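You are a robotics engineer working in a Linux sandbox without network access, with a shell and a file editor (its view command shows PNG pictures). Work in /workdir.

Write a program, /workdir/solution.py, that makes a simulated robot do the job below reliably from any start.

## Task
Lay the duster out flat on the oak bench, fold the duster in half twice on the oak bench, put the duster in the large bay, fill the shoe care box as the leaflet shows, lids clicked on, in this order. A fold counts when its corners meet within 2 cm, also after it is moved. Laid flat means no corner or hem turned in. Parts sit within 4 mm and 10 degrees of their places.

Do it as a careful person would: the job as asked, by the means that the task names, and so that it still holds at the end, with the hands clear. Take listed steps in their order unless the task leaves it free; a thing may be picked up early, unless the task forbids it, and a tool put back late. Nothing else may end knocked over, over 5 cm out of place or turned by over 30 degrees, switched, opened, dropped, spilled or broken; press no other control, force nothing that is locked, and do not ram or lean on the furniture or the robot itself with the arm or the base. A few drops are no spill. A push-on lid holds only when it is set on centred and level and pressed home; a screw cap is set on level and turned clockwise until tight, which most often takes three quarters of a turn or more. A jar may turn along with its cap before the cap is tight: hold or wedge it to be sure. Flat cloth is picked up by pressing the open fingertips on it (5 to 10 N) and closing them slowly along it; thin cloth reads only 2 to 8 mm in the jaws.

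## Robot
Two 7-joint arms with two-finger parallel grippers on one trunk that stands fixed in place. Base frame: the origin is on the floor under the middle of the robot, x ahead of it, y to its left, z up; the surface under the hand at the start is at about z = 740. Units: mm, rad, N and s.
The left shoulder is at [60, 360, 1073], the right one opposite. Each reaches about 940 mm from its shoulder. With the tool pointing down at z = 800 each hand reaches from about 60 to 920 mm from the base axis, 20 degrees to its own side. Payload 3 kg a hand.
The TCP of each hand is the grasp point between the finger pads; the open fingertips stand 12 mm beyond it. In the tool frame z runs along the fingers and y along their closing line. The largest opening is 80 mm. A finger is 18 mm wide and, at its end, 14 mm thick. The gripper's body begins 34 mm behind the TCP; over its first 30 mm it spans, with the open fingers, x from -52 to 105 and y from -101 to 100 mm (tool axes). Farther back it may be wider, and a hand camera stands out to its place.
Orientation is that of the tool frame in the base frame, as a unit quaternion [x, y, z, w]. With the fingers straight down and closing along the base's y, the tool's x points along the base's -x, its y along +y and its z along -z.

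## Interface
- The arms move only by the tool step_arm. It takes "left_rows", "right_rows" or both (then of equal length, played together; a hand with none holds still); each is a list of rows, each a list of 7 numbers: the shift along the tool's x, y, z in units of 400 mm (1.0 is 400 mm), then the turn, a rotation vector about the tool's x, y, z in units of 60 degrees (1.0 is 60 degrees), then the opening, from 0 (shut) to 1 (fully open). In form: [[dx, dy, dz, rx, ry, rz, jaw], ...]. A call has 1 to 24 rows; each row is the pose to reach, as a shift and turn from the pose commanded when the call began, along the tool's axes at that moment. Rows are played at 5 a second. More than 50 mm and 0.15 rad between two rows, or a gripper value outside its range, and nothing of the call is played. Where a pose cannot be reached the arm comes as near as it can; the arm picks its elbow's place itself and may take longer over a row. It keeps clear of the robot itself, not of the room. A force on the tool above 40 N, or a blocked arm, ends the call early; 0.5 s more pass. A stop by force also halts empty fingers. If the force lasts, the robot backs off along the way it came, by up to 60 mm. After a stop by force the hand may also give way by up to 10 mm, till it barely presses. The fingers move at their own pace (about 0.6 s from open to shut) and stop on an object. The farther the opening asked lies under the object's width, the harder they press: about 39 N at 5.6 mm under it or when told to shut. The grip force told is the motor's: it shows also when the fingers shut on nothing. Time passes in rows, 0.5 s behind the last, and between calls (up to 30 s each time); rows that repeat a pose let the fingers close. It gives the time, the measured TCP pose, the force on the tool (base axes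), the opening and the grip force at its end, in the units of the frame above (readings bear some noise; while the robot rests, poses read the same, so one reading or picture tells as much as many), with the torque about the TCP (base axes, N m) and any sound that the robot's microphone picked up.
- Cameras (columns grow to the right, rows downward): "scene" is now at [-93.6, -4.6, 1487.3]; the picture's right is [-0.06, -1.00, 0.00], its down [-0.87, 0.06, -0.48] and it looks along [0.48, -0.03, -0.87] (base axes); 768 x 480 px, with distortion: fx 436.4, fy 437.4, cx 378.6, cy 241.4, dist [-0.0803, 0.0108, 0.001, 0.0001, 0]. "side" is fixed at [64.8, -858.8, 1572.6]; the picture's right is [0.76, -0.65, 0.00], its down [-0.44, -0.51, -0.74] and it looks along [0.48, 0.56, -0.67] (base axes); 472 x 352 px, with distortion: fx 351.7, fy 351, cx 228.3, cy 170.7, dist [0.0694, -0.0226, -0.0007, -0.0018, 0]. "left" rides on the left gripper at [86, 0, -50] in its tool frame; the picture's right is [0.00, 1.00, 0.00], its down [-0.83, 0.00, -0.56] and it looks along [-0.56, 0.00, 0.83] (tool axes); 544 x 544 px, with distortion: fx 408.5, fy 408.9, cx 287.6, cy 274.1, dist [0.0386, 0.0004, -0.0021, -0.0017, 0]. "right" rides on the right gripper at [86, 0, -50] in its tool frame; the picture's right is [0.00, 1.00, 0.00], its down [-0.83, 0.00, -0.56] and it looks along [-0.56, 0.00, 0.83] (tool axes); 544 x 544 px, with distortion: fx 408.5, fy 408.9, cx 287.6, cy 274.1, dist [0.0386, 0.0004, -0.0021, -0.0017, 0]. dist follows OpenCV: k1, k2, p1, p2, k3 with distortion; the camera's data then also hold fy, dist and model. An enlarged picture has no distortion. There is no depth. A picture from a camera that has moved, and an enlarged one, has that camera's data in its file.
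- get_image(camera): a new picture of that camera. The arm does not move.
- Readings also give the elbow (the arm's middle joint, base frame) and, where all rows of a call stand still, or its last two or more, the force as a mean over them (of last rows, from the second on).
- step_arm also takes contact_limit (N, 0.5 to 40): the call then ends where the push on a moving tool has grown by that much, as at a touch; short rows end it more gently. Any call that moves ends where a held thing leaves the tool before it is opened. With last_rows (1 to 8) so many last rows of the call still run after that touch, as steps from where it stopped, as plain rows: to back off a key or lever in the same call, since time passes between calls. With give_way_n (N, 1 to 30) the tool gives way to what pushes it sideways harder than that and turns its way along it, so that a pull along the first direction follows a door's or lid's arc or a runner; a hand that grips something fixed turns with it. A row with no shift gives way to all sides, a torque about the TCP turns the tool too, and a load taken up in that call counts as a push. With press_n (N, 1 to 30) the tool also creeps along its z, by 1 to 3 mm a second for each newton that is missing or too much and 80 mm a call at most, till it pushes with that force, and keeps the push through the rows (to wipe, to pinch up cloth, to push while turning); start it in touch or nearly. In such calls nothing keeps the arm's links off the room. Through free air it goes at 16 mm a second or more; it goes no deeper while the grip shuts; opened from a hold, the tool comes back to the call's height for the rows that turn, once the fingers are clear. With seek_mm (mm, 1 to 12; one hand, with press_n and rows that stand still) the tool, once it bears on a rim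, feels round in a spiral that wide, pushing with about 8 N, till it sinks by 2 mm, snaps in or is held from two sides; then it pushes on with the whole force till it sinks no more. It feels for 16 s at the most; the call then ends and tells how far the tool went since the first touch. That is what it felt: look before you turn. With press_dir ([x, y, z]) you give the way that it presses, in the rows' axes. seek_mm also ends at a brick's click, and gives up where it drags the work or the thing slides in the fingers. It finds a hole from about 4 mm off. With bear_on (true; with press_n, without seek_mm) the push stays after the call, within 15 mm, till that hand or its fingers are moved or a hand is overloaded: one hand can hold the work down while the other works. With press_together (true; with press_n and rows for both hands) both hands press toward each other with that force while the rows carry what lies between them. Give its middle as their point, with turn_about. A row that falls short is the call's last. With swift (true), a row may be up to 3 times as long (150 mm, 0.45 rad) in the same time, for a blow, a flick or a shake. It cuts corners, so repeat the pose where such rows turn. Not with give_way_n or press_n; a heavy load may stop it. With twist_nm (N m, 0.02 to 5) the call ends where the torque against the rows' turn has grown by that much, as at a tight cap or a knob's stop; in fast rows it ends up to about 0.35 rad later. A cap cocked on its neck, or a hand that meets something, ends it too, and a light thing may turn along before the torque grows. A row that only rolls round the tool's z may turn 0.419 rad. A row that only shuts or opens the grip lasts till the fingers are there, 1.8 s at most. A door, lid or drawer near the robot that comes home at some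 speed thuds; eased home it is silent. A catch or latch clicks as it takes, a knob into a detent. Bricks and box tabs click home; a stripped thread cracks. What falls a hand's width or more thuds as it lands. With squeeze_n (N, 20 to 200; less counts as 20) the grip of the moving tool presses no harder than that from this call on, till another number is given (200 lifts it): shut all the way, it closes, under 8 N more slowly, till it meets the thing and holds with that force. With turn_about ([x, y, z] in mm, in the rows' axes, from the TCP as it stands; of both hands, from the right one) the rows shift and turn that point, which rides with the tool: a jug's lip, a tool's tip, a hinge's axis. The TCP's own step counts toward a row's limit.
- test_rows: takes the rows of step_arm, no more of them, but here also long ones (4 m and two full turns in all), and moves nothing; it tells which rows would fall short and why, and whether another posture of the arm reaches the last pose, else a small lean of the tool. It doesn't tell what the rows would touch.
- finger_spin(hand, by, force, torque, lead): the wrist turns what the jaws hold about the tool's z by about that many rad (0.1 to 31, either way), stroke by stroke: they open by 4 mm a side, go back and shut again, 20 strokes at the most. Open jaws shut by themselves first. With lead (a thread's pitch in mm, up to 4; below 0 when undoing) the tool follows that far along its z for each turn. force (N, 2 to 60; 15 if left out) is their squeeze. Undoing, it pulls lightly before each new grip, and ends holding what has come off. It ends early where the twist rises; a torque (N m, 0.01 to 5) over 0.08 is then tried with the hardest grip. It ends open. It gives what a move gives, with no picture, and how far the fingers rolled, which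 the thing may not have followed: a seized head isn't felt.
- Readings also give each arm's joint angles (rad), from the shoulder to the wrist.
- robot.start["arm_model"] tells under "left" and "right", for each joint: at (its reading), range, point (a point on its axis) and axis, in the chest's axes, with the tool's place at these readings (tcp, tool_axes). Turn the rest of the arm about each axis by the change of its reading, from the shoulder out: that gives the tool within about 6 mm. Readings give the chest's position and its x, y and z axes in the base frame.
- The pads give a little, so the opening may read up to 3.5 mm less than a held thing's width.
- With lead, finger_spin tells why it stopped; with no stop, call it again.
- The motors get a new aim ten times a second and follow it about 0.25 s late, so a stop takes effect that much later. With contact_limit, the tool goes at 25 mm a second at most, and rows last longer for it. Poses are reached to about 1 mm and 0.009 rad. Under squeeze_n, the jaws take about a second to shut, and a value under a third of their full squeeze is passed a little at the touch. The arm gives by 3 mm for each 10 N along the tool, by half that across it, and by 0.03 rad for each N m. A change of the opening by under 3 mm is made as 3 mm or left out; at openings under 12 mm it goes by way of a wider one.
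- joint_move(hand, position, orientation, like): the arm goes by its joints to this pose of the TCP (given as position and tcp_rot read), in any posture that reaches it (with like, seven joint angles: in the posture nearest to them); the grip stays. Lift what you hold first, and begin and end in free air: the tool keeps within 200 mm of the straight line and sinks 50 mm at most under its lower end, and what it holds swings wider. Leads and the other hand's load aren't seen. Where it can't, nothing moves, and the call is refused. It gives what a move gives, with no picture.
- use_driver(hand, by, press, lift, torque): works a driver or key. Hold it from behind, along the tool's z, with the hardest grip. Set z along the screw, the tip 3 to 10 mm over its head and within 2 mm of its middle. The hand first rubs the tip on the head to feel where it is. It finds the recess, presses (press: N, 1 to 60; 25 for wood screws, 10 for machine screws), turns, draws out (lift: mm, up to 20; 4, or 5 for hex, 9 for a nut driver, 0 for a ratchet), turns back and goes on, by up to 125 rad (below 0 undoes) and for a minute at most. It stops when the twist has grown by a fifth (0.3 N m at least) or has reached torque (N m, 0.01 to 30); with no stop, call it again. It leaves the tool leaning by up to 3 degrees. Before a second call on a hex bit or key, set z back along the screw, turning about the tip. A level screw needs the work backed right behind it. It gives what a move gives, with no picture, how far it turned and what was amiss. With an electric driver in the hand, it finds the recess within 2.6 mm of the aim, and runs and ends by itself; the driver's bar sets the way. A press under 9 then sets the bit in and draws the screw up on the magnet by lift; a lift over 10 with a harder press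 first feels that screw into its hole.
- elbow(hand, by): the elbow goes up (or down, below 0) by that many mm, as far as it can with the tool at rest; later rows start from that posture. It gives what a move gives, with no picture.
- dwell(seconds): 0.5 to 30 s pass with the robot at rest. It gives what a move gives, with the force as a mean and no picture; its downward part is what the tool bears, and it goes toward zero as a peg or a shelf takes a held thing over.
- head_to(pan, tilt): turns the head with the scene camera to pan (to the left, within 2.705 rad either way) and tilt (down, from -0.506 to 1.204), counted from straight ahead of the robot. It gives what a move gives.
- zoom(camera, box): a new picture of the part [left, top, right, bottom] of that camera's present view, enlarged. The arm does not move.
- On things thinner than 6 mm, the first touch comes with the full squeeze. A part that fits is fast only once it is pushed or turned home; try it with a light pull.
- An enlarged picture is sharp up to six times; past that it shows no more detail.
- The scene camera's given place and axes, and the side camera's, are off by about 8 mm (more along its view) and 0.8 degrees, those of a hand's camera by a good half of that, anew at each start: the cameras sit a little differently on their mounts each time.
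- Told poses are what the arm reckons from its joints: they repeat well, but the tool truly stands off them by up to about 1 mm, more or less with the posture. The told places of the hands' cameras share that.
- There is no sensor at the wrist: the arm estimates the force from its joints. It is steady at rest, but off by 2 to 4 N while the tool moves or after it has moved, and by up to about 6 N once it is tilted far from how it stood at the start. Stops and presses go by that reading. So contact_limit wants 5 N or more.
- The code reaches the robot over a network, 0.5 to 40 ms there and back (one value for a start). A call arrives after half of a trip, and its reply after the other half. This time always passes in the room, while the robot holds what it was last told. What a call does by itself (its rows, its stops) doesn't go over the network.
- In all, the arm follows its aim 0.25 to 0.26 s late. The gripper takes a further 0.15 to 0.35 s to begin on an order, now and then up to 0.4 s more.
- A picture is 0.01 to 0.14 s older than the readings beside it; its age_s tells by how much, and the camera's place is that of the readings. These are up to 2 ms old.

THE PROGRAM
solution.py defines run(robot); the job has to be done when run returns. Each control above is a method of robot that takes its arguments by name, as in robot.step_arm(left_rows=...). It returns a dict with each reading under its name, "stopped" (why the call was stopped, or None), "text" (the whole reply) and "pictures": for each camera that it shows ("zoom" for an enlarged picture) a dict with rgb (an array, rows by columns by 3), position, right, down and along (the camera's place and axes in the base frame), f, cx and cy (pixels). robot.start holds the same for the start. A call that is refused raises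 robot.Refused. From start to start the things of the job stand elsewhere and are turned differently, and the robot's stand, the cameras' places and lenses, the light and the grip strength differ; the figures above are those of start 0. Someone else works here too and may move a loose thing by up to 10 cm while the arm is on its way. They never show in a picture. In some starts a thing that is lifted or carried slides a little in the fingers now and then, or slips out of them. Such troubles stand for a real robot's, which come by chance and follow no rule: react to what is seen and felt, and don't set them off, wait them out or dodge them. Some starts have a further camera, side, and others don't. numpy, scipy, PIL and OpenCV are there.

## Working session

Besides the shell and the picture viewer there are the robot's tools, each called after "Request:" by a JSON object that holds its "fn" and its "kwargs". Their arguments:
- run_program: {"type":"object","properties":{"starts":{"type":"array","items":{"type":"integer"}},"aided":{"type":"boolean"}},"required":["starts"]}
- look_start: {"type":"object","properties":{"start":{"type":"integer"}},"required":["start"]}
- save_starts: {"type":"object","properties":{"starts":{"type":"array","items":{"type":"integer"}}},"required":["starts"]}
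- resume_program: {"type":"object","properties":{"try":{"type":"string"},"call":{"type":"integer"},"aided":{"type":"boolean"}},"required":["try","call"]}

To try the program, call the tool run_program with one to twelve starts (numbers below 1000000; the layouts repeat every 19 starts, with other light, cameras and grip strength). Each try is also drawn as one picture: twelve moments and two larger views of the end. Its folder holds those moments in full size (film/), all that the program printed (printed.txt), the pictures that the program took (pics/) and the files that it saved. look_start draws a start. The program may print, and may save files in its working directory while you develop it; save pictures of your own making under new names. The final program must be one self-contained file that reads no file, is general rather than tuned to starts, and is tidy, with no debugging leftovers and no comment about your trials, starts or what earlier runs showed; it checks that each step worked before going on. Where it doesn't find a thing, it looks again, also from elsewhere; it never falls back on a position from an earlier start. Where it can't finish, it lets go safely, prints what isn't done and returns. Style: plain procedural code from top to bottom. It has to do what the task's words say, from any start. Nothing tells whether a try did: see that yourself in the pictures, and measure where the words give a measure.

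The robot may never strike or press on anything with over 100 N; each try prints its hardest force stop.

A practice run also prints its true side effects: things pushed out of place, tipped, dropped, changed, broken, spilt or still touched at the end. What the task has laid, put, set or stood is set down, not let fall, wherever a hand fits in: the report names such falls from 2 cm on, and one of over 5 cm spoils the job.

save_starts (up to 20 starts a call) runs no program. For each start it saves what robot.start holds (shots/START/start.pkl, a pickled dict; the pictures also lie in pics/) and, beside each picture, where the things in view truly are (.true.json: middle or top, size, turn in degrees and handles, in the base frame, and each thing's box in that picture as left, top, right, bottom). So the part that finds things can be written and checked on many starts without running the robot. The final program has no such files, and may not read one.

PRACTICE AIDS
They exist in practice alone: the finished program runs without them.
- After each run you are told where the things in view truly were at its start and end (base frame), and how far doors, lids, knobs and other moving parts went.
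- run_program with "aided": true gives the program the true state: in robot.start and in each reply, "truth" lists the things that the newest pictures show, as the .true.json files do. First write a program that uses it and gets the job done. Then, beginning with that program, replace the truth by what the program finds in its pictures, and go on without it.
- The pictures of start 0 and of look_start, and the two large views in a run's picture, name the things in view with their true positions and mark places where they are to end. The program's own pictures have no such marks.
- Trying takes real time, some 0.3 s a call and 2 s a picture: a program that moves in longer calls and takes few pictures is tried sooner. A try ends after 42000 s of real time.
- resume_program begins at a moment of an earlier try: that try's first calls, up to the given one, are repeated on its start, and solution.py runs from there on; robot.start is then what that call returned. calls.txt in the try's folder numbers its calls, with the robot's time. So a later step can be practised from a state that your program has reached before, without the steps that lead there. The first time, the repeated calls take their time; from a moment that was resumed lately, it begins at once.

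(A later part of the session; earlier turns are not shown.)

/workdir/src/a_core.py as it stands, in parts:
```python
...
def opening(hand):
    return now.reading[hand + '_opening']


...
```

```bash
cd /workdir && cat src/b_see.py && cat src/c_find.py
```

```text
# ---------------------------------------------------------------- pictures and edge models

def aligned(pic, mount):
    """A picture with its camera's place corrected by a shift and a turn along the camera's own axes."""
    axes = np.array([pic['right'], pic['down'], pic['along']], float).T
    return dict(pic, at=pic['position'] + axes @ mount[:3], axes=axes @ Rot.from_rotvec(mount[3:]).as_matrix())


def picture(camera):
    return aligned(now.robot.get_image(camera=camera)['pictures'][camera], now.mount[camera])


def close_up(centre, radius):
    """The head camera's enlarged view of a round patch of the bench."""
    height, width = now.view['rgb'].shape[:2]
    uv = project(now.view, np.vstack([ring(radius, BENCH + z, *centre[:2])[:, :3] for z in (0, 60)]))
    size = np.array([width, height])
    half = size * min(0.5, (np.ptp(uv, axis=0) / size).max() / 2)
    middle = np.clip((uv.min(0) + uv.max(0)) / 2, half, size - half)
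    reply = now.robot.zoom(camera='scene', box=np.r_[middle - half, middle + half].tolist())
    return aligned(reply['pictures']['zoom'], now.mount['scene'])


def views(centre, radius):
    """Pictures of a patch of the bench: from the head, again with the free hands aside, then from one of them."""
    yield close_up(centre, radius)
    free = [hand for hand in HANDS if now.jaw[hand] > 0]
    park(*free)
    yield close_up(centre, 1.4 * radius)
    hand = min(free, key=lambda hand: apart(SHOULDER[hand], centre))
    travel({hand: [(at(centre, BENCH + 330), facing(0, -25), None)]})
    yield picture(hand)


def project(pic, points):
    c = (np.asarray(points) - pic['at']) @ pic['axes']
    depth = np.maximum(c[..., 2], 1.0)
    x, y = np.clip(c[..., 0] / depth, -1.5, 1.5), np.clip(c[..., 1] / depth, -1.5, 1.5)
    if 'dist' in pic:
        k1, k2, p1, p2, k3 = pic['dist']
        r2 = x * x + y * y
        k = 1 + r2 * (k1 + r2 * (k2 + r2 * k3))
        x, y = x * k + 2 * p1 * x * y + p2 * (r2 + 2 * x * x), y * k + p1 * (r2 + 2 * y * y) + 2 * p2 * x * y
    return np.stack([pic['f'] * x + pic['cx'], pic.get('fy', pic['f']) * y + pic['cy']], -1)


def sample(image, uv):
    uv = np.asarray(uv, np.float32)
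    flat = uv.reshape(-1, 2)
    values = cv2.remap(image, np.pad(flat, ((0, -len(flat) % 1024), (0, 0))).reshape(-1, 1024, 2), None,
                       cv2.INTER_LINEAR)
    return values.reshape(-1, *image.shape[2:])[:len(flat)].reshape(uv.shape[:-1] + image.shape[2:])


def tones(rgb):
    """Brightness, redness and yellowness on a log scale."""
    red, green, blue = np.moveaxis(np.log(rgb.astype(np.float32) + 8), -1, 0)
    return np.stack([green, red - green, green - blue], -1)


def tones_at(pic, points):
    """The tones at points in the room, counted from those of the oak in the same picture."""
    if 'oak' not in pic:
        t = tones(pic['rgb'][::3, ::3]).reshape(-1, 3)
        oak = ((t > [4.2, 0.02, 0.08]) & (t < [5.5, 0.36, 0.42])).all(1)
        pic['oak'] = np.median(t[oak] if oak.any() else t, axis=0)
    return tones(sample(pic['rgb'], project(pic, points))) - pic['oak']


def plane(x0, x1, y0, y1, z, step):
    """Points of a level plane, in rows of equal x."""
    return np.stack(np.meshgrid(np.arange(x0, x1, step), np.arange(y0, y1, step), [z], indexing='ij'), -1)[:, :, 0]


def in_view(pic, points, margin=0):
    uv = project(pic, points)
    return ((uv >= margin) & (uv < np.array(pic['rgb'].shape[1::-1]) - 1 - margin)).all(-1)


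def pixels_per_mm(pic, p):
    return pic['f'] / np.linalg.norm(np.asarray(p)[:3] - pic['at'])


def edge_field(pic, blur):
    """Squared colour gradients of a picture: their mean over all directions, and how they vary with it."""
    blur = round(blur, 1)
    if blur not in pic:
        image = cv2.GaussianBlur(np.log(pic['rgb'].astype(np.float32) + 25), (0, 0), blur)
        gx, gy = (cv2.Sobel(image, -1, i, 1 - i, ksize=1) * blur for i in (1, 0))
        pic[blur] = np.dstack([v.mean(2) / 2 for v in (gx * gx + gy * gy, gx * gx - gy * gy, 2 * gx * gy)])
    return pic[blur]


def ring(radius, z, x=0.0, y=0.0, n=32):
    """A model's round edge: rows of a point and the edge's direction there."""
    a = np.arange(n) * 2 * np.pi / n
    return np.stack([x + radius * np.cos(a), y + radius * np.sin(a), z + 0 * a, -np.sin(a), np.cos(a), 0 * a], 1)


def stroke(p, q, n):
    """A model's straight edge."""
    p, way = np.array(p, float), np.subtract(q, p)
    return np.array([[*(p + way * (i + 0.5) / n), *(way / np.linalg.norm(way))] for i in range(n)])


def frame(x0, x1, y0, y1, z, n):
    corners = [(x0, y0, z), (x1, y0, z), (x1, y1, z), (x0, y1, z)]
    return np.vstack([stroke(corners[i - 1], corners[i], n) for i in range(4)])


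def edge_strength(pic, model, poses, blur):
    """The picture's gradient across and along the model's edges, at each point and for each pose."""
    points = placed(model[:, :3], poses)
    uv = project(pic, points)
    tu, tv = np.moveaxis(project(pic, points + placed(model[:, 3:], poses, 0)) - uv, -1, 0)
    mean, straight, slanted = np.moveaxis(sample(edge_field(pic, blur), uv), -1, 0)
    along = (straight * (tu * tu - tv * tv) + 2 * slanted * tu * tv) / (tu * tu + tv * tv + 1e-9)
    return np.sqrt(np.maximum(mean - along, 0)), np.sqrt(np.maximum(mean + along, 0))


def agreement(pic, model, poses, blur):
    """For each pose, about the share of the model's edges that the picture shows."""
    flat = np.reshape(poses, (-1, 4))
    scores = []
    for some in np.array_split(flat, len(flat) * len(model) // 100000 + 1):
        across, along = edge_strength(pic, model, some, blur)
        scores.append(((across - along) / (across + along + 0.03)).mean(-1))
    return np.concatenate(scores).reshape(np.shape(poses)[:-1])


def fit(pic, model, pose, reach):
    """The model's best pose within reach of a guess, and its agreement."""
    k = pixels_per_mm(pic, pose)
    steps = np.array([1, 1, 1.5, 57 / np.hypot(model[:, 0], model[:, 1]).max()]) * max(1.0, 1 / k)
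    poses = grid(pose, reach, steps).reshape(-1, 4)
    pose = poses[agreement(pic, model, poses, max(1.0, 0.6 * k)).argmax()]
    for _ in range(4):
        poses = grid(pose, steps * np.sign(reach), steps / 2).reshape(-1, 4)
        pose = poses[np.sqrt(edge_strength(pic, model, poses, max(1.0, 0.3 * k))[0]).mean(-1).argmax()]
        steps = steps / 2
    return pose, float(agreement(pic, model, pose, max(1.0, 0.4 * k)))


# ---------------------------------------------------------------- the things

# The box in its own frame: x runs from the large bay to the trough, z counts from the bench.
WELLS = np.array([[72, y, 16] for y in (66, 0, -66)], float)
HOLES = np.array([[134, y, 36] for y in (83, -83)], float)
TROUGH = np.array([134, 0, 8], float)
BAY = np.array([-62, 0, 8], float)
TRAY, TRAY_FLOOR = (240, 300), 5
BOX_RIM = frame(-160, 160, -105, 105, 36, 40)
WELL = ring(26.6, 0)
HOLE = np.vstack([ring(16.8, 0), ring(7.4, 0)])

# A part's pose is that of the middle of its top. The fingers open to 'jaw', reach 'depth' down from the top and
# shut on 'width'. 'carried' and 'seated' are the top's height over the bench on its way and in the box.
# A part looks the same after a turn by 'period'. A fallen dauber's pose is that of its head, facing from its stem.
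PARTS = {
    'tin': SimpleNamespace(height=21, width=51, jaw=63, depth=10, carried=67, seated=29, period=0,
                           edges=np.vstack([ring(23.3, 0), ring(25.1, 0)])),
    'lid': SimpleNamespace(height=10, width=55, jaw=67, depth=8, carried=64, seated=31.5, period=0,
                           edges=np.vstack([ring(18.3, 0), ring(21, 0), ring(27.3, 0)])),
    'brush': SimpleNamespace(height=37, width=38, jaw=52, depth=13, carried=83, seated=45, period=180, edges=np.vstack(
        [stroke((-53, y, -3), (53, y, -3), 20) for y in (-18.5, 18.5)]
        + [stroke((x, -13, -3), (x, 13, -3), 12) for x in (-59, 59)])),
    'dauber': SimpleNamespace(height=90, width=26, jaw=42, depth=22, carried=136, seated=98, period=0, edges=np.vstack(
        [ring(13.2, 0)] + [stroke((0, y, -2), (0, y, -10), 4) for y in (-13.3, 13.3)]
        + [stroke((0, y, -21), (0, y, -28), 4) for y in (-13.1, 13.1)]
        + [stroke((0, y, -44), (0, y, -60), 8) for y in (-6.8, 6.8)])),
    'fallen dauber': SimpleNamespace(height=26, width=26, jaw=42, depth=20, carried=72, period=360, edges=np.vstack(
        [stroke((8, y, -13), (-19, y, -14), 8) for y in (-13.4, 13.4)]
        + [stroke((-26, y, -15), (-77, y, -19), 12) for y in (-7.2, 7.2)]
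        + [stroke((x, -6, -0.7), (x, 6, -0.7), 4) for x in (10, -9)])),
}


def from_box(points):
    """Points in the box's own frame."""
    return placed(np.reshape(points, (-1, 3)) - now.box[:3], [0, 0, 0, -now.box[3]]).reshape(np.shape(points))


def home(name):
    """The pose in the box that a part of a kind and a colour is to have."""
    kind, colour = name
    place = TROUGH if kind == 'brush' else (now.holes if kind == 'dauber' else now.wells)[colour]
    return np.r_[placed(at(place, PARTS[kind].seated), now.box)[0], now.box[3] + 90]


def box_marks():
    """The round edges that the box shows as it is filled by now, each with its place in the box."""
    wells = {tuple(p[:2]): (WELL, p) for p in WELLS}
    for kind, colour in now.stowed:
        if kind in ('tin', 'lid'):
            p = now.wells[colour]
            wells[tuple(p[:2])] = (PARTS[kind].edges, at(p, PARTS[kind].seated))
    return list(wells.values()) + [(HOLE, p) for p in HOLES]


def box_edges():
    return np.vstack([model + [*p, 0, 0, 0] for model, p in box_marks()])


def floor_at(p):
    """How high above the bench a part at this place stands."""
    if (np.abs(from_box(p[:3]))[:2] < [160, 105]).all():
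        return WELLS[0, 2]
    return TRAY_FLOOR * (cv2.pointPolygonTest(now.tray[:, :2].astype(np.float32), (float(p[0]), float(p[1])), False) > 0)


def at_height(pic, pose, z):
    """The pose at another height that looks the same from the camera."""
    return np.r_[pose[:3] + (pose[:3] - pic['at']) * (z - pose[2]) / (pose[2] - pic['at'][2]), pose[3]]


def brush_likeness(pic, poses):
    """How much the picture shows a wooden back over black bristles at each pose."""
    back = tones_at(pic, placed(plane(-48, 49, -8, 9, 0, 16).reshape(-1, 3), poses))
    sides = frame(-50, 50, -13, 13, -29, 5)
    points = placed(sides[:, :3], poses)
    shown = np.maximum((placed(np.cross(sides[:, 3:], UP), poses, 0) * (pic['at'] - points)).sum(-1), 0) ** 2
    black = (shown * (tones_at(pic, points)[..., 0] < -1.2)).sum(-1) / (shown.sum(-1) + 1e-6)
    return black * ((back[..., 0] > -0.9) & (back[..., 1] > -0.08)).mean(-1)


def fallen_likeness(pic, poses):
    """How much the picture shows a black or cream head on a wooden stem at each pose."""
    head = tones_at(pic, placed(plane(-4, 7, -6, 7, -1, 4).reshape(-1, 3), poses))
    stem = tones_at(pic, placed(stroke((-24, 0, -8), (-76, 0, -12), 8)[:, :3], poses))
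    return (head[..., 1] + 0.5 * head[..., 2] < -0.13).mean(-1) * (stem[..., 1] + 0.5 * stem[..., 2] > -0.05).mean(-1)


def spot(pic, kind, centre, reach, floor):
    """Likely poses of a kind of part that stands on a floor near a place, best first, with their agreement."""
    part, k = PARTS[kind], pixels_per_mm(pic, centre)
    step = 3.0 if part.period else 2.0
    poses = grid([*centre[:2], BENCH + floor + part.height, 0], [reach, reach, 0, part.period / 2], [step, step, 1, 6])[:, :, 0]
    if kind == 'dauber':
        poses[..., 3] = np.degrees(np.arctan2(poses[..., 1] - pic['at'][1], poses[..., 0] - pic['at'][0]))
    scores = agreement(pic, part.edges[::2], poses, max(1.0, 0.45 * step * k))
    if part.period:
        likely = scores >= np.partition(scores.ravel(), -20000)[-20000]
        scores[likely] *= (brush_likeness if kind == 'brush' else fallen_likeness)(pic, poses[likely])
        scores[~likely] = 0
    best = np.argwhere(scores == ndimage.maximum_filter(scores, (5, 5, 5)))
    fits = [fit(pic, part.edges, poses[tuple(i)], (2, 2, 0, min(4, part.period)))
            for i in sorted(best, key=lambda i: -scores[tuple(i)])[:12] if scores[tuple(i)] >= 0.6 * scores.max()]
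    found = []
    for pose, score in sorted(fits, key=lambda f: -f[1]):
        if kind == 'tin' and fit(pic, PARTS['lid'].edges, at_height(pic, pose, pose[2] - 11), (6, 6, 0, 0))[1] > score:
            continue
        if all(apart(pose, other) > 0.8 * part.width for other, _ in found):
            found.append((pose, score))
    return found


def spot_box(pic, centre, reach):
    """The box's pose, from its three wells and two holes, and its agreement."""
    blur = max(1.0, pixels_per_mm(pic, centre))
    places = grid([*centre[:2], BENCH, 0], [reach, reach, 0, 0], [2, 2, 1, 1])[:, :, 0, 0]
    maps = [(agreement(pic, model[::len(model) // 32], places + [0, 0, p[2], 0], blur).astype(np.float32), p)
            for model, p in box_marks()]
    best = (-np.inf, None)
    for yaw in range(-180, 180, 2):
        total = 0
        for scores, p in maps:
            dx, dy, _ = placed(p - WELLS[1], [0, 0, 0, yaw])[0] / 2
            total = total + cv2.warpAffine(scores, np.float32([[1, 0, -dy], [0, 1, -dx]]), scores.shape[::-1])
        if total.max() > best[0]:
            best = (total.max(), np.r_[places.reshape(-1, 4)[total.argmax(), :3] - WELLS[1, 0] * unit(yaw), yaw])
    return fit(pic, box_edges(), best[1], (5, 5, 0, 2))


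def find_box():
    """Notes anew where the box stands, unless that is where it stood."""
    for pic in views(now.box, 260):
        box, score = fit(pic, box_edges(), now.box, (4, 4, 0, 2))
        if score < 0.5:
            note_keep('b', pic)
            box, score = max((box, score), spot_box(pic, now.box, 220), key=lambda found: found[1])
        if score < 0.55 or apart(box, now.box) > 2: note('box?', box - now.box, score)
        if score > 0.35:
            now.box = box if apart(box, now.box) > 3 or abs(box[3] - now.box[3]) > 1.5 else now.box
            return
    raise Stuck('the box is not in sight')


def shade(pic, pose, radius):
    """The tones of a round patch of a thing's top."""
    return np.median(tones_at(pic, placed(np.vstack([ring(radius, 0), ring(radius / 2, 0)])[:, :3], pose)), axis=0)


def colour_names(shades):
    """Names for two or three things of one kind, of which one is black, one cream and the third brown."""
    order = list(range(len(shades)))
    names = {order.pop(int(np.argmax([s[1] for s in shades]))): 'brown'} if len(shades) == 3 else {}
    names.update(zip(sorted(order, key=lambda i: shades[i][0]), ('black', 'cream')))
    return [names[i] for i in range(len(shades))]


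def colour_of(pic, kind, pose):
    bright, red, yellow = shade(pic, pose, 0.3 * PARTS[kind].width)
    return 'brown' if kind == 'brush' or red + 0.5 * yellow > -0.13 else 'cream' if bright > 0.22 else 'black'


def largest_patch(mask):
    labels, count = ndimage.label(mask)
    return labels == 1 + np.bincount(labels.ravel(), minlength=count + 2)[1:].argmax()


def find_tray():
    """Points along the rim of the green tray."""
    points = plane(300, 950, -50, 750, BENCH + 10, 2)
    bright, red, yellow = np.moveaxis(ndimage.median_filter(tones_at(now.view, points), (3, 3, 1)), -1, 0)
    greens = [largest_patch(ndimage.binary_opening((red < -least) & (yellow - red > least / 2) & (bright > -1.2)))
              for least in (0.15, 0.11, 0.08, 0.05)]
    shapes = [cv2.minAreaRect(points[green][:, :2].astype(np.float32)) for green in greens if green.sum() > 3500]
    if not shapes:
        raise Stuck('the tray is not in sight')
    (x, y), (a, b), yaw = min(shapes, key=lambda shape: np.abs(np.sort(shape[1]) - TRAY).sum())
    return placed(frame(2 - a / 2, a / 2 - 2, 2 - b / 2, b / 2 - 2, 12, 50)[:, :3], [x, y, BENCH, yaw])


def find_edge():
    """How far ahead the bench begins: where the oak ends on the way from the tray to the robot."""
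    points = plane(120, now.tray[:, 0].mean(), -220, 160, BENCH, 2)
    bright, red, yellow = np.moveaxis(tones_at(now.view, points), -1, 0)
    oak = ((bright > -0.45) & (red > -0.1) & (yellow > -0.2)).mean(1)
    rise = np.convolve(oak, np.r_[np.ones(5), -np.ones(5)] / 5, 'valid')
    edges = np.flatnonzero((rise > 0.5) & (rise == ndimage.maximum_filter1d(rise, 11)))
    if not len(edges):
        raise Stuck("the bench's edge is not in sight")
    return points[edges[-1] + 5, 0, 0]


def find_leaflet():
    """The front of the white leaflet's foot, half way along it."""
    points = plane(now.edge + 280, now.edge + 700, -560, 460, BENCH, 2)
    bright, red, yellow = np.moveaxis(ndimage.median_filter(tones_at(now.view, points), (3, 3, 1)), -1, 0)
    for least in (0.12, 0.08, 0.2):
        white = (bright > -0.7) & (red + yellow < -least) & (yellow - red < 0.04)
        white = largest_patch(ndimage.binary_opening(ndimage.binary_closing(white, iterations=2), iterations=3))
        columns = np.flatnonzero(white.sum(0) > 10)
        if 160 < len(columns) < 280:
            foot = points[white.argmax(0)[columns], columns]
            return np.array([np.percentile(foot[:, 0], 10) - 1, foot[:, 1].mean(), BENCH])
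    if now.leaflet is None:
        raise Stuck('the leaflet is not in sight')
    return now.leaflet


def solve_mount(pics, marks, seen, loose):
    """The camera's mount, and the marks' places (trusted to 'loose' mm), that best explain where they were seen."""
    def misses(x):
        moved = marks + x[6:].reshape(-1, 3)
        cameras = [aligned(pic, x[:6]) for pic in pics]
        errors = [(project(cameras[i], moved[j]) - uv) / pixels_per_mm(cameras[i], moved[j]) for i, j, uv in seen]
        return np.r_[np.ravel(errors) / 0.2, x[:3] / 8, x[3:6] / 0.015, (moved - marks).ravel() / np.tile([loose, loose, 0.3], len(marks))]

    scale = np.r_[1, 1, 1, 0.003, 0.003, 0.003, np.ones(marks.size)]
    result = least_squares(misses, np.zeros(6 + marks.size), loss='soft_l1', x_scale=scale)
    note('mount', result.x[:3], np.degrees(result.x[3:6]) * 10, len(seen), 'err', 20 * np.abs(result.fun[:2 * len(seen)]).mean())
    return result.x[:6], marks + result.x[6:].reshape(-1, 3)


def sightings(pics, marks, models, reach, least=0.5):
    """(picture, mark, pixel) for each round mark that a picture shows near where it is expected."""
    seen = []
    for i, pic in enumerate(pics):
        for j, (mark, model) in enumerate(zip(marks, models)):
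            if in_view(pic, model[:, :3] + mark).mean() > 0.8:
                pose, score = fit(pic, model, np.r_[mark, 0], (reach, reach, 0, 0))
                if score > least:
                    seen.append((i, j, project(pic, pose[:3])))
    return seen


def calibrate(hand, pics, marks, models):
    """Sets a hand camera's mount from its views of round marks, and gives the marks' true places."""
    shifts = grid([0, 0, 0, 0], [50, 50, 0, 0], [2, 2, 1, 1]).reshape(-1, 4)
    whole = np.vstack([model[::2] + [*mark, 0, 0, 0] for mark, model in zip(marks, models)])
    marks = marks + shifts[agreement(pics[0], whole, shifts, 2.0).argmax(), :3]
    for reach, least in ((16, 0.27), (5, 0.4), (2, 0.5)):
        seen = sightings([aligned(pic, now.mount[hand]) for pic in pics], marks, models, reach, least)
        if len({i for i, _, _ in seen}) < 3 or len(seen) < 10:
            raise Stuck('the %s camera does not show enough to be calibrated' % hand)
        now.mount[hand], marks = solve_mount(pics, marks, seen, 10)
    return marks


def find_parts(pic, kind, count, centre):
    found = spot(pic, kind, centre, 190, TRAY_FLOOR)
    note('spot', kind, [int(100 * s) for _, s in found[:count + 1]])
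    if len(found) < count or found[count - 1][1] < 0.35:
        raise Stuck('not every %s is in sight' % kind)
    return [pose for pose, _ in found[:count]]


def look_at_bench():
    """Notes anew where the tray, the leaflet and the box stand."""
    now.view = picture('scene')
    now.tray, now.leaflet = find_tray(), find_leaflet()
    find_box()


def find_part(name):
    """Looks all round the place where a part was last; a dauber may be found standing or fallen."""
    colour, last = name[1], now.parts.pop(name)
    kinds = ('dauber', 'fallen dauber') if 'dauber' in name[0] else name[:1]
    for pic in views(last, 210):
        found = [(score, kind, pose) for kind in kinds for pose, score in spot(pic, kind, last, 150, floor_at(last))
                 if score > (0.3 if kind == 'fallen dauber' else 0.47) and colour_of(pic, kind, pose) == colour]
        note('search', name, last, found, [truth(kind, pose) for _, kind, pose in found[:1]])
        note_keep('p', dict(pic, last=last, colour=colour))
        if found:
            _, kind, pose = max(found, key=lambda one: one[0])
            now.parts[kind, colour] = at_height(pic, pose, BENCH + floor_at(pose) + PARTS[kind].height)
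            return
    raise Stuck('the %s %s is not in sight' % name[::-1])


def look_around():
    """Notes anew where everything stands that someone may have moved."""
    park(*HANDS)
    look_at_bench()
    pic = close_up(now.tray.mean(0), 200)
    for name, pose in list(now.parts.items()):
        pose, score = fit(pic, PARTS[name[0]].edges, pose, (2, 2, 0, 0))
        if score < 0.47 or colour_of(pic, name[0], pose) != name[1]:
            note('doubt', name, score, shade(pic, pose, 10))
            find_part(name)


def survey(pan, tilt):
    """Calibrates the three cameras on the tins, the lids and the box, and notes where everything stands."""
    park(*HANDS)
    now.reading = now.robot.head_to(pan=pan, tilt=tilt)
    now.view = picture('scene')
    centre = find_tray().mean(0)
    views = [close_up(centre, 200), close_up([600, -370], 300)]
    rounds = find_parts(views[0], 'tin', 3, centre) + find_parts(views[0], 'lid', 3, centre)
    box, score = spot_box(views[1], [650, -370, BENCH], 260)
    note('box', box, score)
    if score < 0.35:
        raise Stuck('the box is not in sight')
    marks = {'left': np.array(rounds)[:, :3], 'right': placed(np.vstack([WELLS, HOLES]), box)}
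    models = {'left': [PARTS['tin'].edges] * 3 + [PARTS['lid'].edges] * 3, 'right': [WELL] * 3 + [HOLE] * 2}
    rough = np.vstack([marks[hand] for hand in HANDS])

    # Turning each hand about its own upright axis, at two heights, shows where that axis lies in its pictures.
    pics = {hand: [] for hand in HANDS}
    for height, heading in ((270, 0), (270, -75), (145, -75), (145, 0), (145, 75), (270, 75)):
        over = {'left': marks['left'].mean(0), 'right': marks['right'][1]}
        travel({hand: [(at(over[hand], BENCH + height), facing(heading), 80)] for hand in HANDS})
        for hand in HANDS:
            pics[hand].append(picture(hand))
    for hand in HANDS:
        marks[hand] = calibrate(hand, pics[hand], marks[hand], models[hand])
    park(*HANDS)
    seen = [(int(j >= 6), j, project(views[int(j >= 6)], mark)) for j, mark in enumerate(rough)]
    seen[6:] = [(1, 6 + j, uv) for _, j, uv in sightings(views[1:], rough[6:], models['right'], 2)]
    now.mount['scene'], _ = solve_mount(views, np.vstack([marks[hand] for hand in HANDS]), seen, 0.7)

    now.view = picture('scene')
    now.tray = find_tray()
    now.edge = find_edge()
    now.leaflet = find_leaflet()
    now.duster = np.array([now.edge + 200, now.leaflet[1], BENCH])
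    shades = {hand: [] for hand in HANDS}
    for hand in HANDS:
        for j, mark in enumerate(marks[hand]):
            looks = [aligned(pic, now.mount[hand]) for pic in pics[hand][:2] + pics[hand][-1:]]
            shades[hand].append(min((shade(pic, np.r_[mark, 0], 14) for pic in looks if in_view(pic, mark, 30)),
                                    key=lambda s: s[0]))
    yaw = bearing(marks['right'][3] - marks['right'][4]) - 90
    now.box = np.r_[at(marks['right'].mean(0) - placed(np.vstack([WELLS, HOLES]), [0, 0, 0, yaw]).mean(0), BENCH), yaw]
    now.wells = dict(zip(colour_names(shades['right'][:3]), WELLS))
    now.holes = dict(zip(colour_names(shades['right'][3:]), HOLES))
    now.parts = {}
    for kind, some in (('tin', slice(0, 3)), ('lid', slice(3, 6))):
        for colour, mark in zip(colour_names(shades['left'][some]), marks['left'][some]):
            now.parts[kind, colour] = np.r_[mark, 0]
    view = close_up(now.tray.mean(0), 200)
    now.parts['brush', 'brown'] = find_parts(view, 'brush', 1, now.tray.mean(0))[0]
    daubers = find_parts(view, 'dauber', 2, now.tray.mean(0))
    for colour, pose in zip(colour_names([shade(view, pose, 9) for pose in daubers]), daubers):
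        now.parts['dauber', colour] = pose
    note('found', now.box, list(now.wells), list(now.holes), {k: v.round(1).tolist() for k, v in now.parts.items()})
```

```bash
cd /workdir && cat dev/hook.py && cat dev/y1.py && cat dev/build.sh
```

```text
import os, re, sys, time, json, pickle, traceback
_log = open('log.txt', 'w')
_t0 = time.time()
NAME = {'tin': 'polish tin', 'lid': 'polish lid', 'brush': 'shining brush', 'dauber': 'polish dauber', 'fallen dauber': 'polish dauber'}
def _fmt(x):
    if isinstance(x, np.ndarray): x = x.tolist()
    if isinstance(x, (float, np.floating)): return ('%.2f' if abs(x) < 1 else '%.1f') % x
    if isinstance(x, (list, tuple)): return '[' + ','.join(_fmt(v) for v in x) + ']'
    return str(x)
def note(*a):
    _log.write('%d|%.0f ' % (_dev.calls, _dev.time) + ' '.join(_fmt(x) for x in a) + '\n'); _log.flush()
_dev = SimpleNamespace(calls=0, time=0, truth=[], pics=0)
def startno():
    m = re.search(r'start(\d+)', os.getcwd())
    return int(m.group(1)) if m else int(os.environ.get('MOCK', 0))
def true_things(name): return [x for x in _dev.truth if x['name'] == NAME.get(name, name)]
def truth(kind, near):
    t = true_things(kind)
    if not t: return ''
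    t = min(t, key=lambda x: apart(x['centre'], near))
    return 'true-est ' + _fmt([t['centre'][0] - near[0], t['centre'][1] - near[1], t['foot_top_z'][1] - near[2]]) + ' tilt %s' % t['tilt']
def truth_box(pose, found):
    t = true_things('shoe care box')
    if not t: return ''
    p = placed(from_box(pose[:3]), [*t[0]['centre'][:2], BENCH, wrap(t[0]['yaw'] + 90, now.box[3], 180)])[0]
    return 'true-est ' + _fmt((p - found[:3])[:2])
class _Wrap:
    def __init__(s, robot): s._r = robot; s.start = robot.start; s.Refused = robot.Refused
    def __getattr__(s, name):
        def call(**kw):
            r = getattr(s._r, name)(**kw); _dev.calls += 1; _dev.time = r.get('time', _dev.time)
            if r.get('pictures'):
                _dev.pics += 1
                t = r.get('truth'); _dev.truth = (t['things'] if isinstance(t, dict) else t) or []
            elif name != 'test_rows':
                extra = [l for l in r['text'].split('\n') if l and not l.startswith(('left_', 'right_', 'time', 'chest', 'head', 'left joints', 'right joints', 'stops so far')) and 'as much as was asked' not in l]
                if extra: note('  TEXT', ' / '.join(e[:230] for e in extra))
            return r
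        return call
def note_save():
    pickle.dump({k: v for k, v in vars(now).items() if k not in ('robot', 'reading')}, open('state_%03d.pkl' % _dev.calls, 'wb'))
def _load(robot, f):
    vars(now).update(pickle.load(open('/workdir/runs/' + f, 'rb'))); now.robot, now.reading = robot, robot.start
def _begin(robot):
    now.robot, now.reading, now.leaflet, now.stowed, now.sideways = robot, robot.start, None, [], []
    now.turn = {hand: rotation(hand) for hand in HANDS}; now.jaw = {hand: 80 for hand in HANDS}
    now.mount = {camera: np.zeros(6) for camera in ('left', 'right', 'scene')}
def note_keep(name, pic):
    d = {k: v for k, v in pic.items() if isinstance(k, str)}; d['truth'] = _dev.truth
    pickle.dump(d, open('my_%03d%s.pkl' % (_dev.calls, name), 'wb'))
def note_corner(tag, p):
    d = true_things('duster')
    if not d: return note('corner', tag, p)
    c = np.array(d[0]['own_corners']); near = [i for i in range(4) if apart(c[i], p) < 40]
    note('corner', tag, p, 'true-est', ['c%d' % i + _fmt((c[i] - p).round().astype(int)) for i in near])
def _layers(d):
    c = np.array(d[0]['own_corners'], float)
    return c[[1, 2, 3, 0]]   # top, bottom, second, third
def _cloth():
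    d = true_things('duster')
    if not d: return ''
    c = np.array(d[0]['own_corners']); pairs = [(i, j) for i in range(4) for j in range(i)]
    far = max(np.linalg.norm(c[i] - c[j]) for i, j in pairs); flat = max(apart(c[i], c[j]) for i, j in pairs); l = _layers(d)
    m = [1, -_dev.side, 1]
    if far < 80: return 'SPREAD %.0f/%.0f' % (far, flat) + _fmt((placed(l[:3] - l[3], [0, 0, 0, -_dev.yaw]) * m).round().astype(int)) + ' z%d' % l[3][2]
    if d[0]['lies_open'] < 0.6 and apart(c[0], c[1]) < 70: return 'FOLD1 L' + _fmt(placed(c[1] - c[0], [0, 0, 0, -_dev.yaw])[0].round().astype(int)) + ' R' + _fmt(placed(c[2] - c[3], [0, 0, 0, -_dev.yaw])[0].round().astype(int)) + _fmt(c[[0, 3], 2].astype(int))
    return 'OPEN %s ' % d[0]['lies_open'] + _fmt(c.astype(int))
_dev.yaw = 0; _dev.side = 1
def note_sheet(s):
    if s is not None: _dev.yaw = s.yaw
    note(_cloth(), s and (s.sides.round().astype(int), round(s.stray), round(s.yaw)))
def note_cloth(tag):
    note_keep('d', close_up(now.duster, 240)); note(tag, _cloth())
def note_hand(hand, tag):
    note_keep(hand[0], picture(hand)); d = true_things('duster')
    if d:
        c = np.array(d[0]['own_corners']); p = at(position(hand), BENCH)
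        c = _layers(d); note(tag, ['TB23'[i] + _fmt(((c[i] - p) * [-1, 1, 1]).round().astype(int)) for i in (0, 3, 2, 1) if apart(c[i], p) < 185])
def note_fold(tag, hand, p):
    note_keep(hand[0], picture(hand)); d = true_things('duster')
    if d:
        c = np.array(d[0]['own_corners']); i, j = (1, 0) if hand == 'left' else (2, 3)
        note('F', tag, hand, 'top', (c[i] - at(p, BENCH)).round().astype(int), 'bottom', (c[j] - at(p, BENCH)).round().astype(int))
def note_drop(hand, name, way):
    if (hand, *name) in _dev.drop:
        _dev.drop.remove((hand, *name)); p = at(position(hand), way[0][0][2]); share = 0.45 + 0.1 * (variant() % 5)
        a, b = p + (way[0][0] - p) * share, p + (way[0][0] - p) * (share + 0.2)
        go({hand: [(p, None, None), (a, None, None), (b, None, 40)]}, step=25); note('DROP', hand, name); way[:] = [(b, now.turn[hand], None)]
def note_aim(name, offset):
    if not _dev.truth: return
    note_keep('a', picture('right')); t, b = true_things(name[0]), true_things('shoe care box')
    if not t or not b: return
    t = min(t, key=lambda x: np.linalg.norm(np.array(x['centre']) - position('right')))
    g = placed(from_box(home(name)[:3]), [*b[0]['centre'][:2], BENCH, wrap(b[0]['yaw'] + 90, now.box[3], 180)])[0]
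    top = position('right') + rotation('right').apply(offset)
    note('AIM', name[0], placed([t['centre'][0] - g[0], t['centre'][1] - g[1], t['foot_top_z'][1] - top[2]], [0, 0, 0, -heading_of('right')])[0], 'tilt', t['tilt'], 'side', np.median(now.sideways or [0]))
_dev.drop = []
def variant(): return STARTS.index(startno()) if startno() in globals().get('STARTS', []) else 0
_run = globals().get('run')
def print(*a): note('PRINT', *a)
def run(robot):
    try: (globals().get('main') or _run)(_Wrap(robot))
    except Exception:
        note(traceback.format_exc())
    note('END real', time.time() - _t0)
STARTS = [456, 457, 458, 459, 460, 461, 462, 463, 465, 467, 468, 471]
def main(robot):
    try:
        note('clock', time.time() % 100000)
        _begin(robot); get_bearings()
        stow_duster(fold_twice(spread_duster()))
    except Stuck as e: note('PRINT Stopped', e)
#!/bin/bash
# usage: dev/build.sh [extra experiment file]
cd /workdir; cat src/[a-z]_*.py dev/hook.py $@ > solution.py; python3 -m py_compile solution.py && echo built
```

```bash
cd /workdir
python3 tmp/z2.py 067_461 067_462 067_468 067_458 067_456 067_460 067_465 067_471; cat tmp/z2.py; python3 tmp/f5.py 067
```

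```text
exec(open('/workdir/dev/off.py').read())
import re
ims = []
for a in sys.argv[1:]:
    run, k = a.split('_')
    log = open(f'runs/{run}_start{k}/log.txt').read()
    m = re.search(r'^(\d+)\|\d+ spine.*\n(?:.*\n)*?.*pinched \[\[right,\S*,([\d.]+)\]\]', log, re.M)
    im = load(glob.glob(f'runs/{run}_start{k}/my_{int(m.group(1)):03d}r.pkl')[0])['rgb'][60:400, 170:470, ::-1].copy()
    im = (255 * (im / 255.0) ** 0.8).astype(np.uint8)
    cv2.putText(im, k + ' ' + m.group(2), (3, 14), 0, 0.5, (255, 255, 0), 1, cv2.LINE_AA); ims.append(im)
cv2.imwrite('tmp/m.png', np.vstack([np.hstack(ims[i:i + 4]) for i in range(0, len(ims), 4)]))
456 L [-3, 7, 12] R [-1, -2, 1] e 0.60 yaw 1 open ('3.5', '4.7') | bench 23 [[-17, -8], [-5, 0], [2, 6]] skew -7.0 | bay 13 [[7, 7], [1, 2], [-1, 0]] 3.9
457 L [6, 9, 12] R [5, -10, 0] e 0.07 yaw -1 open ('4.0', '3.8') | bench 19 [[-9, -4], [-2, 0], [4, 9]] skew -6.5 | bay 11 [[7, 3], [3, 2], [-2, -2]] 3.6
458 L [2, 10, 12] R [-2, 0, 1] e 3.7 yaw 0 open ('3.9', '4.6') | bench 14 [[-13, 0], [0, -7], [0, -3]] skew 5.0 | bay 19 [[1, -1], [-16, -4], [0, 1]] 2.1
459 L [3, 5, 13] R [-8, 14, 3] e -0.84 yaw 0 open ('4.4', '4.6') | bench 23 [[-14, -9], [3, 2], [3, 6]] skew -8.5 | bay 13 [[6, 5], [-6, -2], [-2, -1]] 6.3
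460 L [3, 8, 12] R [-3, 0, 2] e 1.6 yaw 0 open ('3.8', '4.5') | bench 13 [[-4, 1], [6, 4], [8, 5]] skew -4.0 | bay 6 [[3, 0], [-4, -1], [-6, -1]] 3.8
465 L [3, 13, 15] R [0, 2, 2] e 2.3 yaw 1 open ('3.8', '4.8') | bench 14 [[-6, 2], [3, 8], [6, 9]] skew -7.5 | bay 8 [[5, 1], [-2, -2], [-2, -2]] 3.6
468 L [7, 13, 13] R [1, 1, 2] e 0.51 yaw 0 open ('3.9', '4.8') | bench 14 [[-6, -2], [-8, -8], [3, 0]] skew 3.0 | bay 15 [[0, 0], [-1, 1], [0, 1]] 1.0
471 L [-1, 4, 13] R [-3, -3, 1] e 1.4 yaw 0 open ('4.2', '4.3') | bench 21 [[-14, -10], [-6, -6], [2, 4]] skew -4.0 | bay 10 [[8, 7], [4, 4], [-1, -1]] 5.2
rows 1 Lx Ly Rx Ry; cols Tx Ty Bx By 2x 2y
[[-24.66 -24.26  -9.58   3.08   0.53  18.48]
 [  1.09   0.44   0.5   -0.49   0.3   -0.36]
 [  1.1    1.94   0.59  -0.15   0.2   -1.17]
 [ -1.65  -2.09  -1.61   1.2   -0.42   2.32]
 [ -0.77  -0.93  -0.42   0.73  -0.18   0.93]]
res [2.36 1.69 3.97 5.02 2.19 3.12]
rows 1 Lx Ly Rx Ry; cols Tx Ty Bx By 2x 2y
[[-7.38 -7.14  8.56 10.93  0.97 15.27]
 [ 0.64 -0.2   0.12 -0.62  0.01 -0.4 ]
 [-0.02  0.71 -1.25 -0.89  0.13 -0.91]
 [-0.16 -0.4   1.43  2.07  0.26  2.  ]
 [-0.24 -0.22  0.46  0.87  0.12  0.82]]
res [3.33 1.35 5.2  4.81 0.83 2.19]
[ 1.    2.5   8.62 -1.38  0.25] [0.   3.08 3.12 3.5  6.26]
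```

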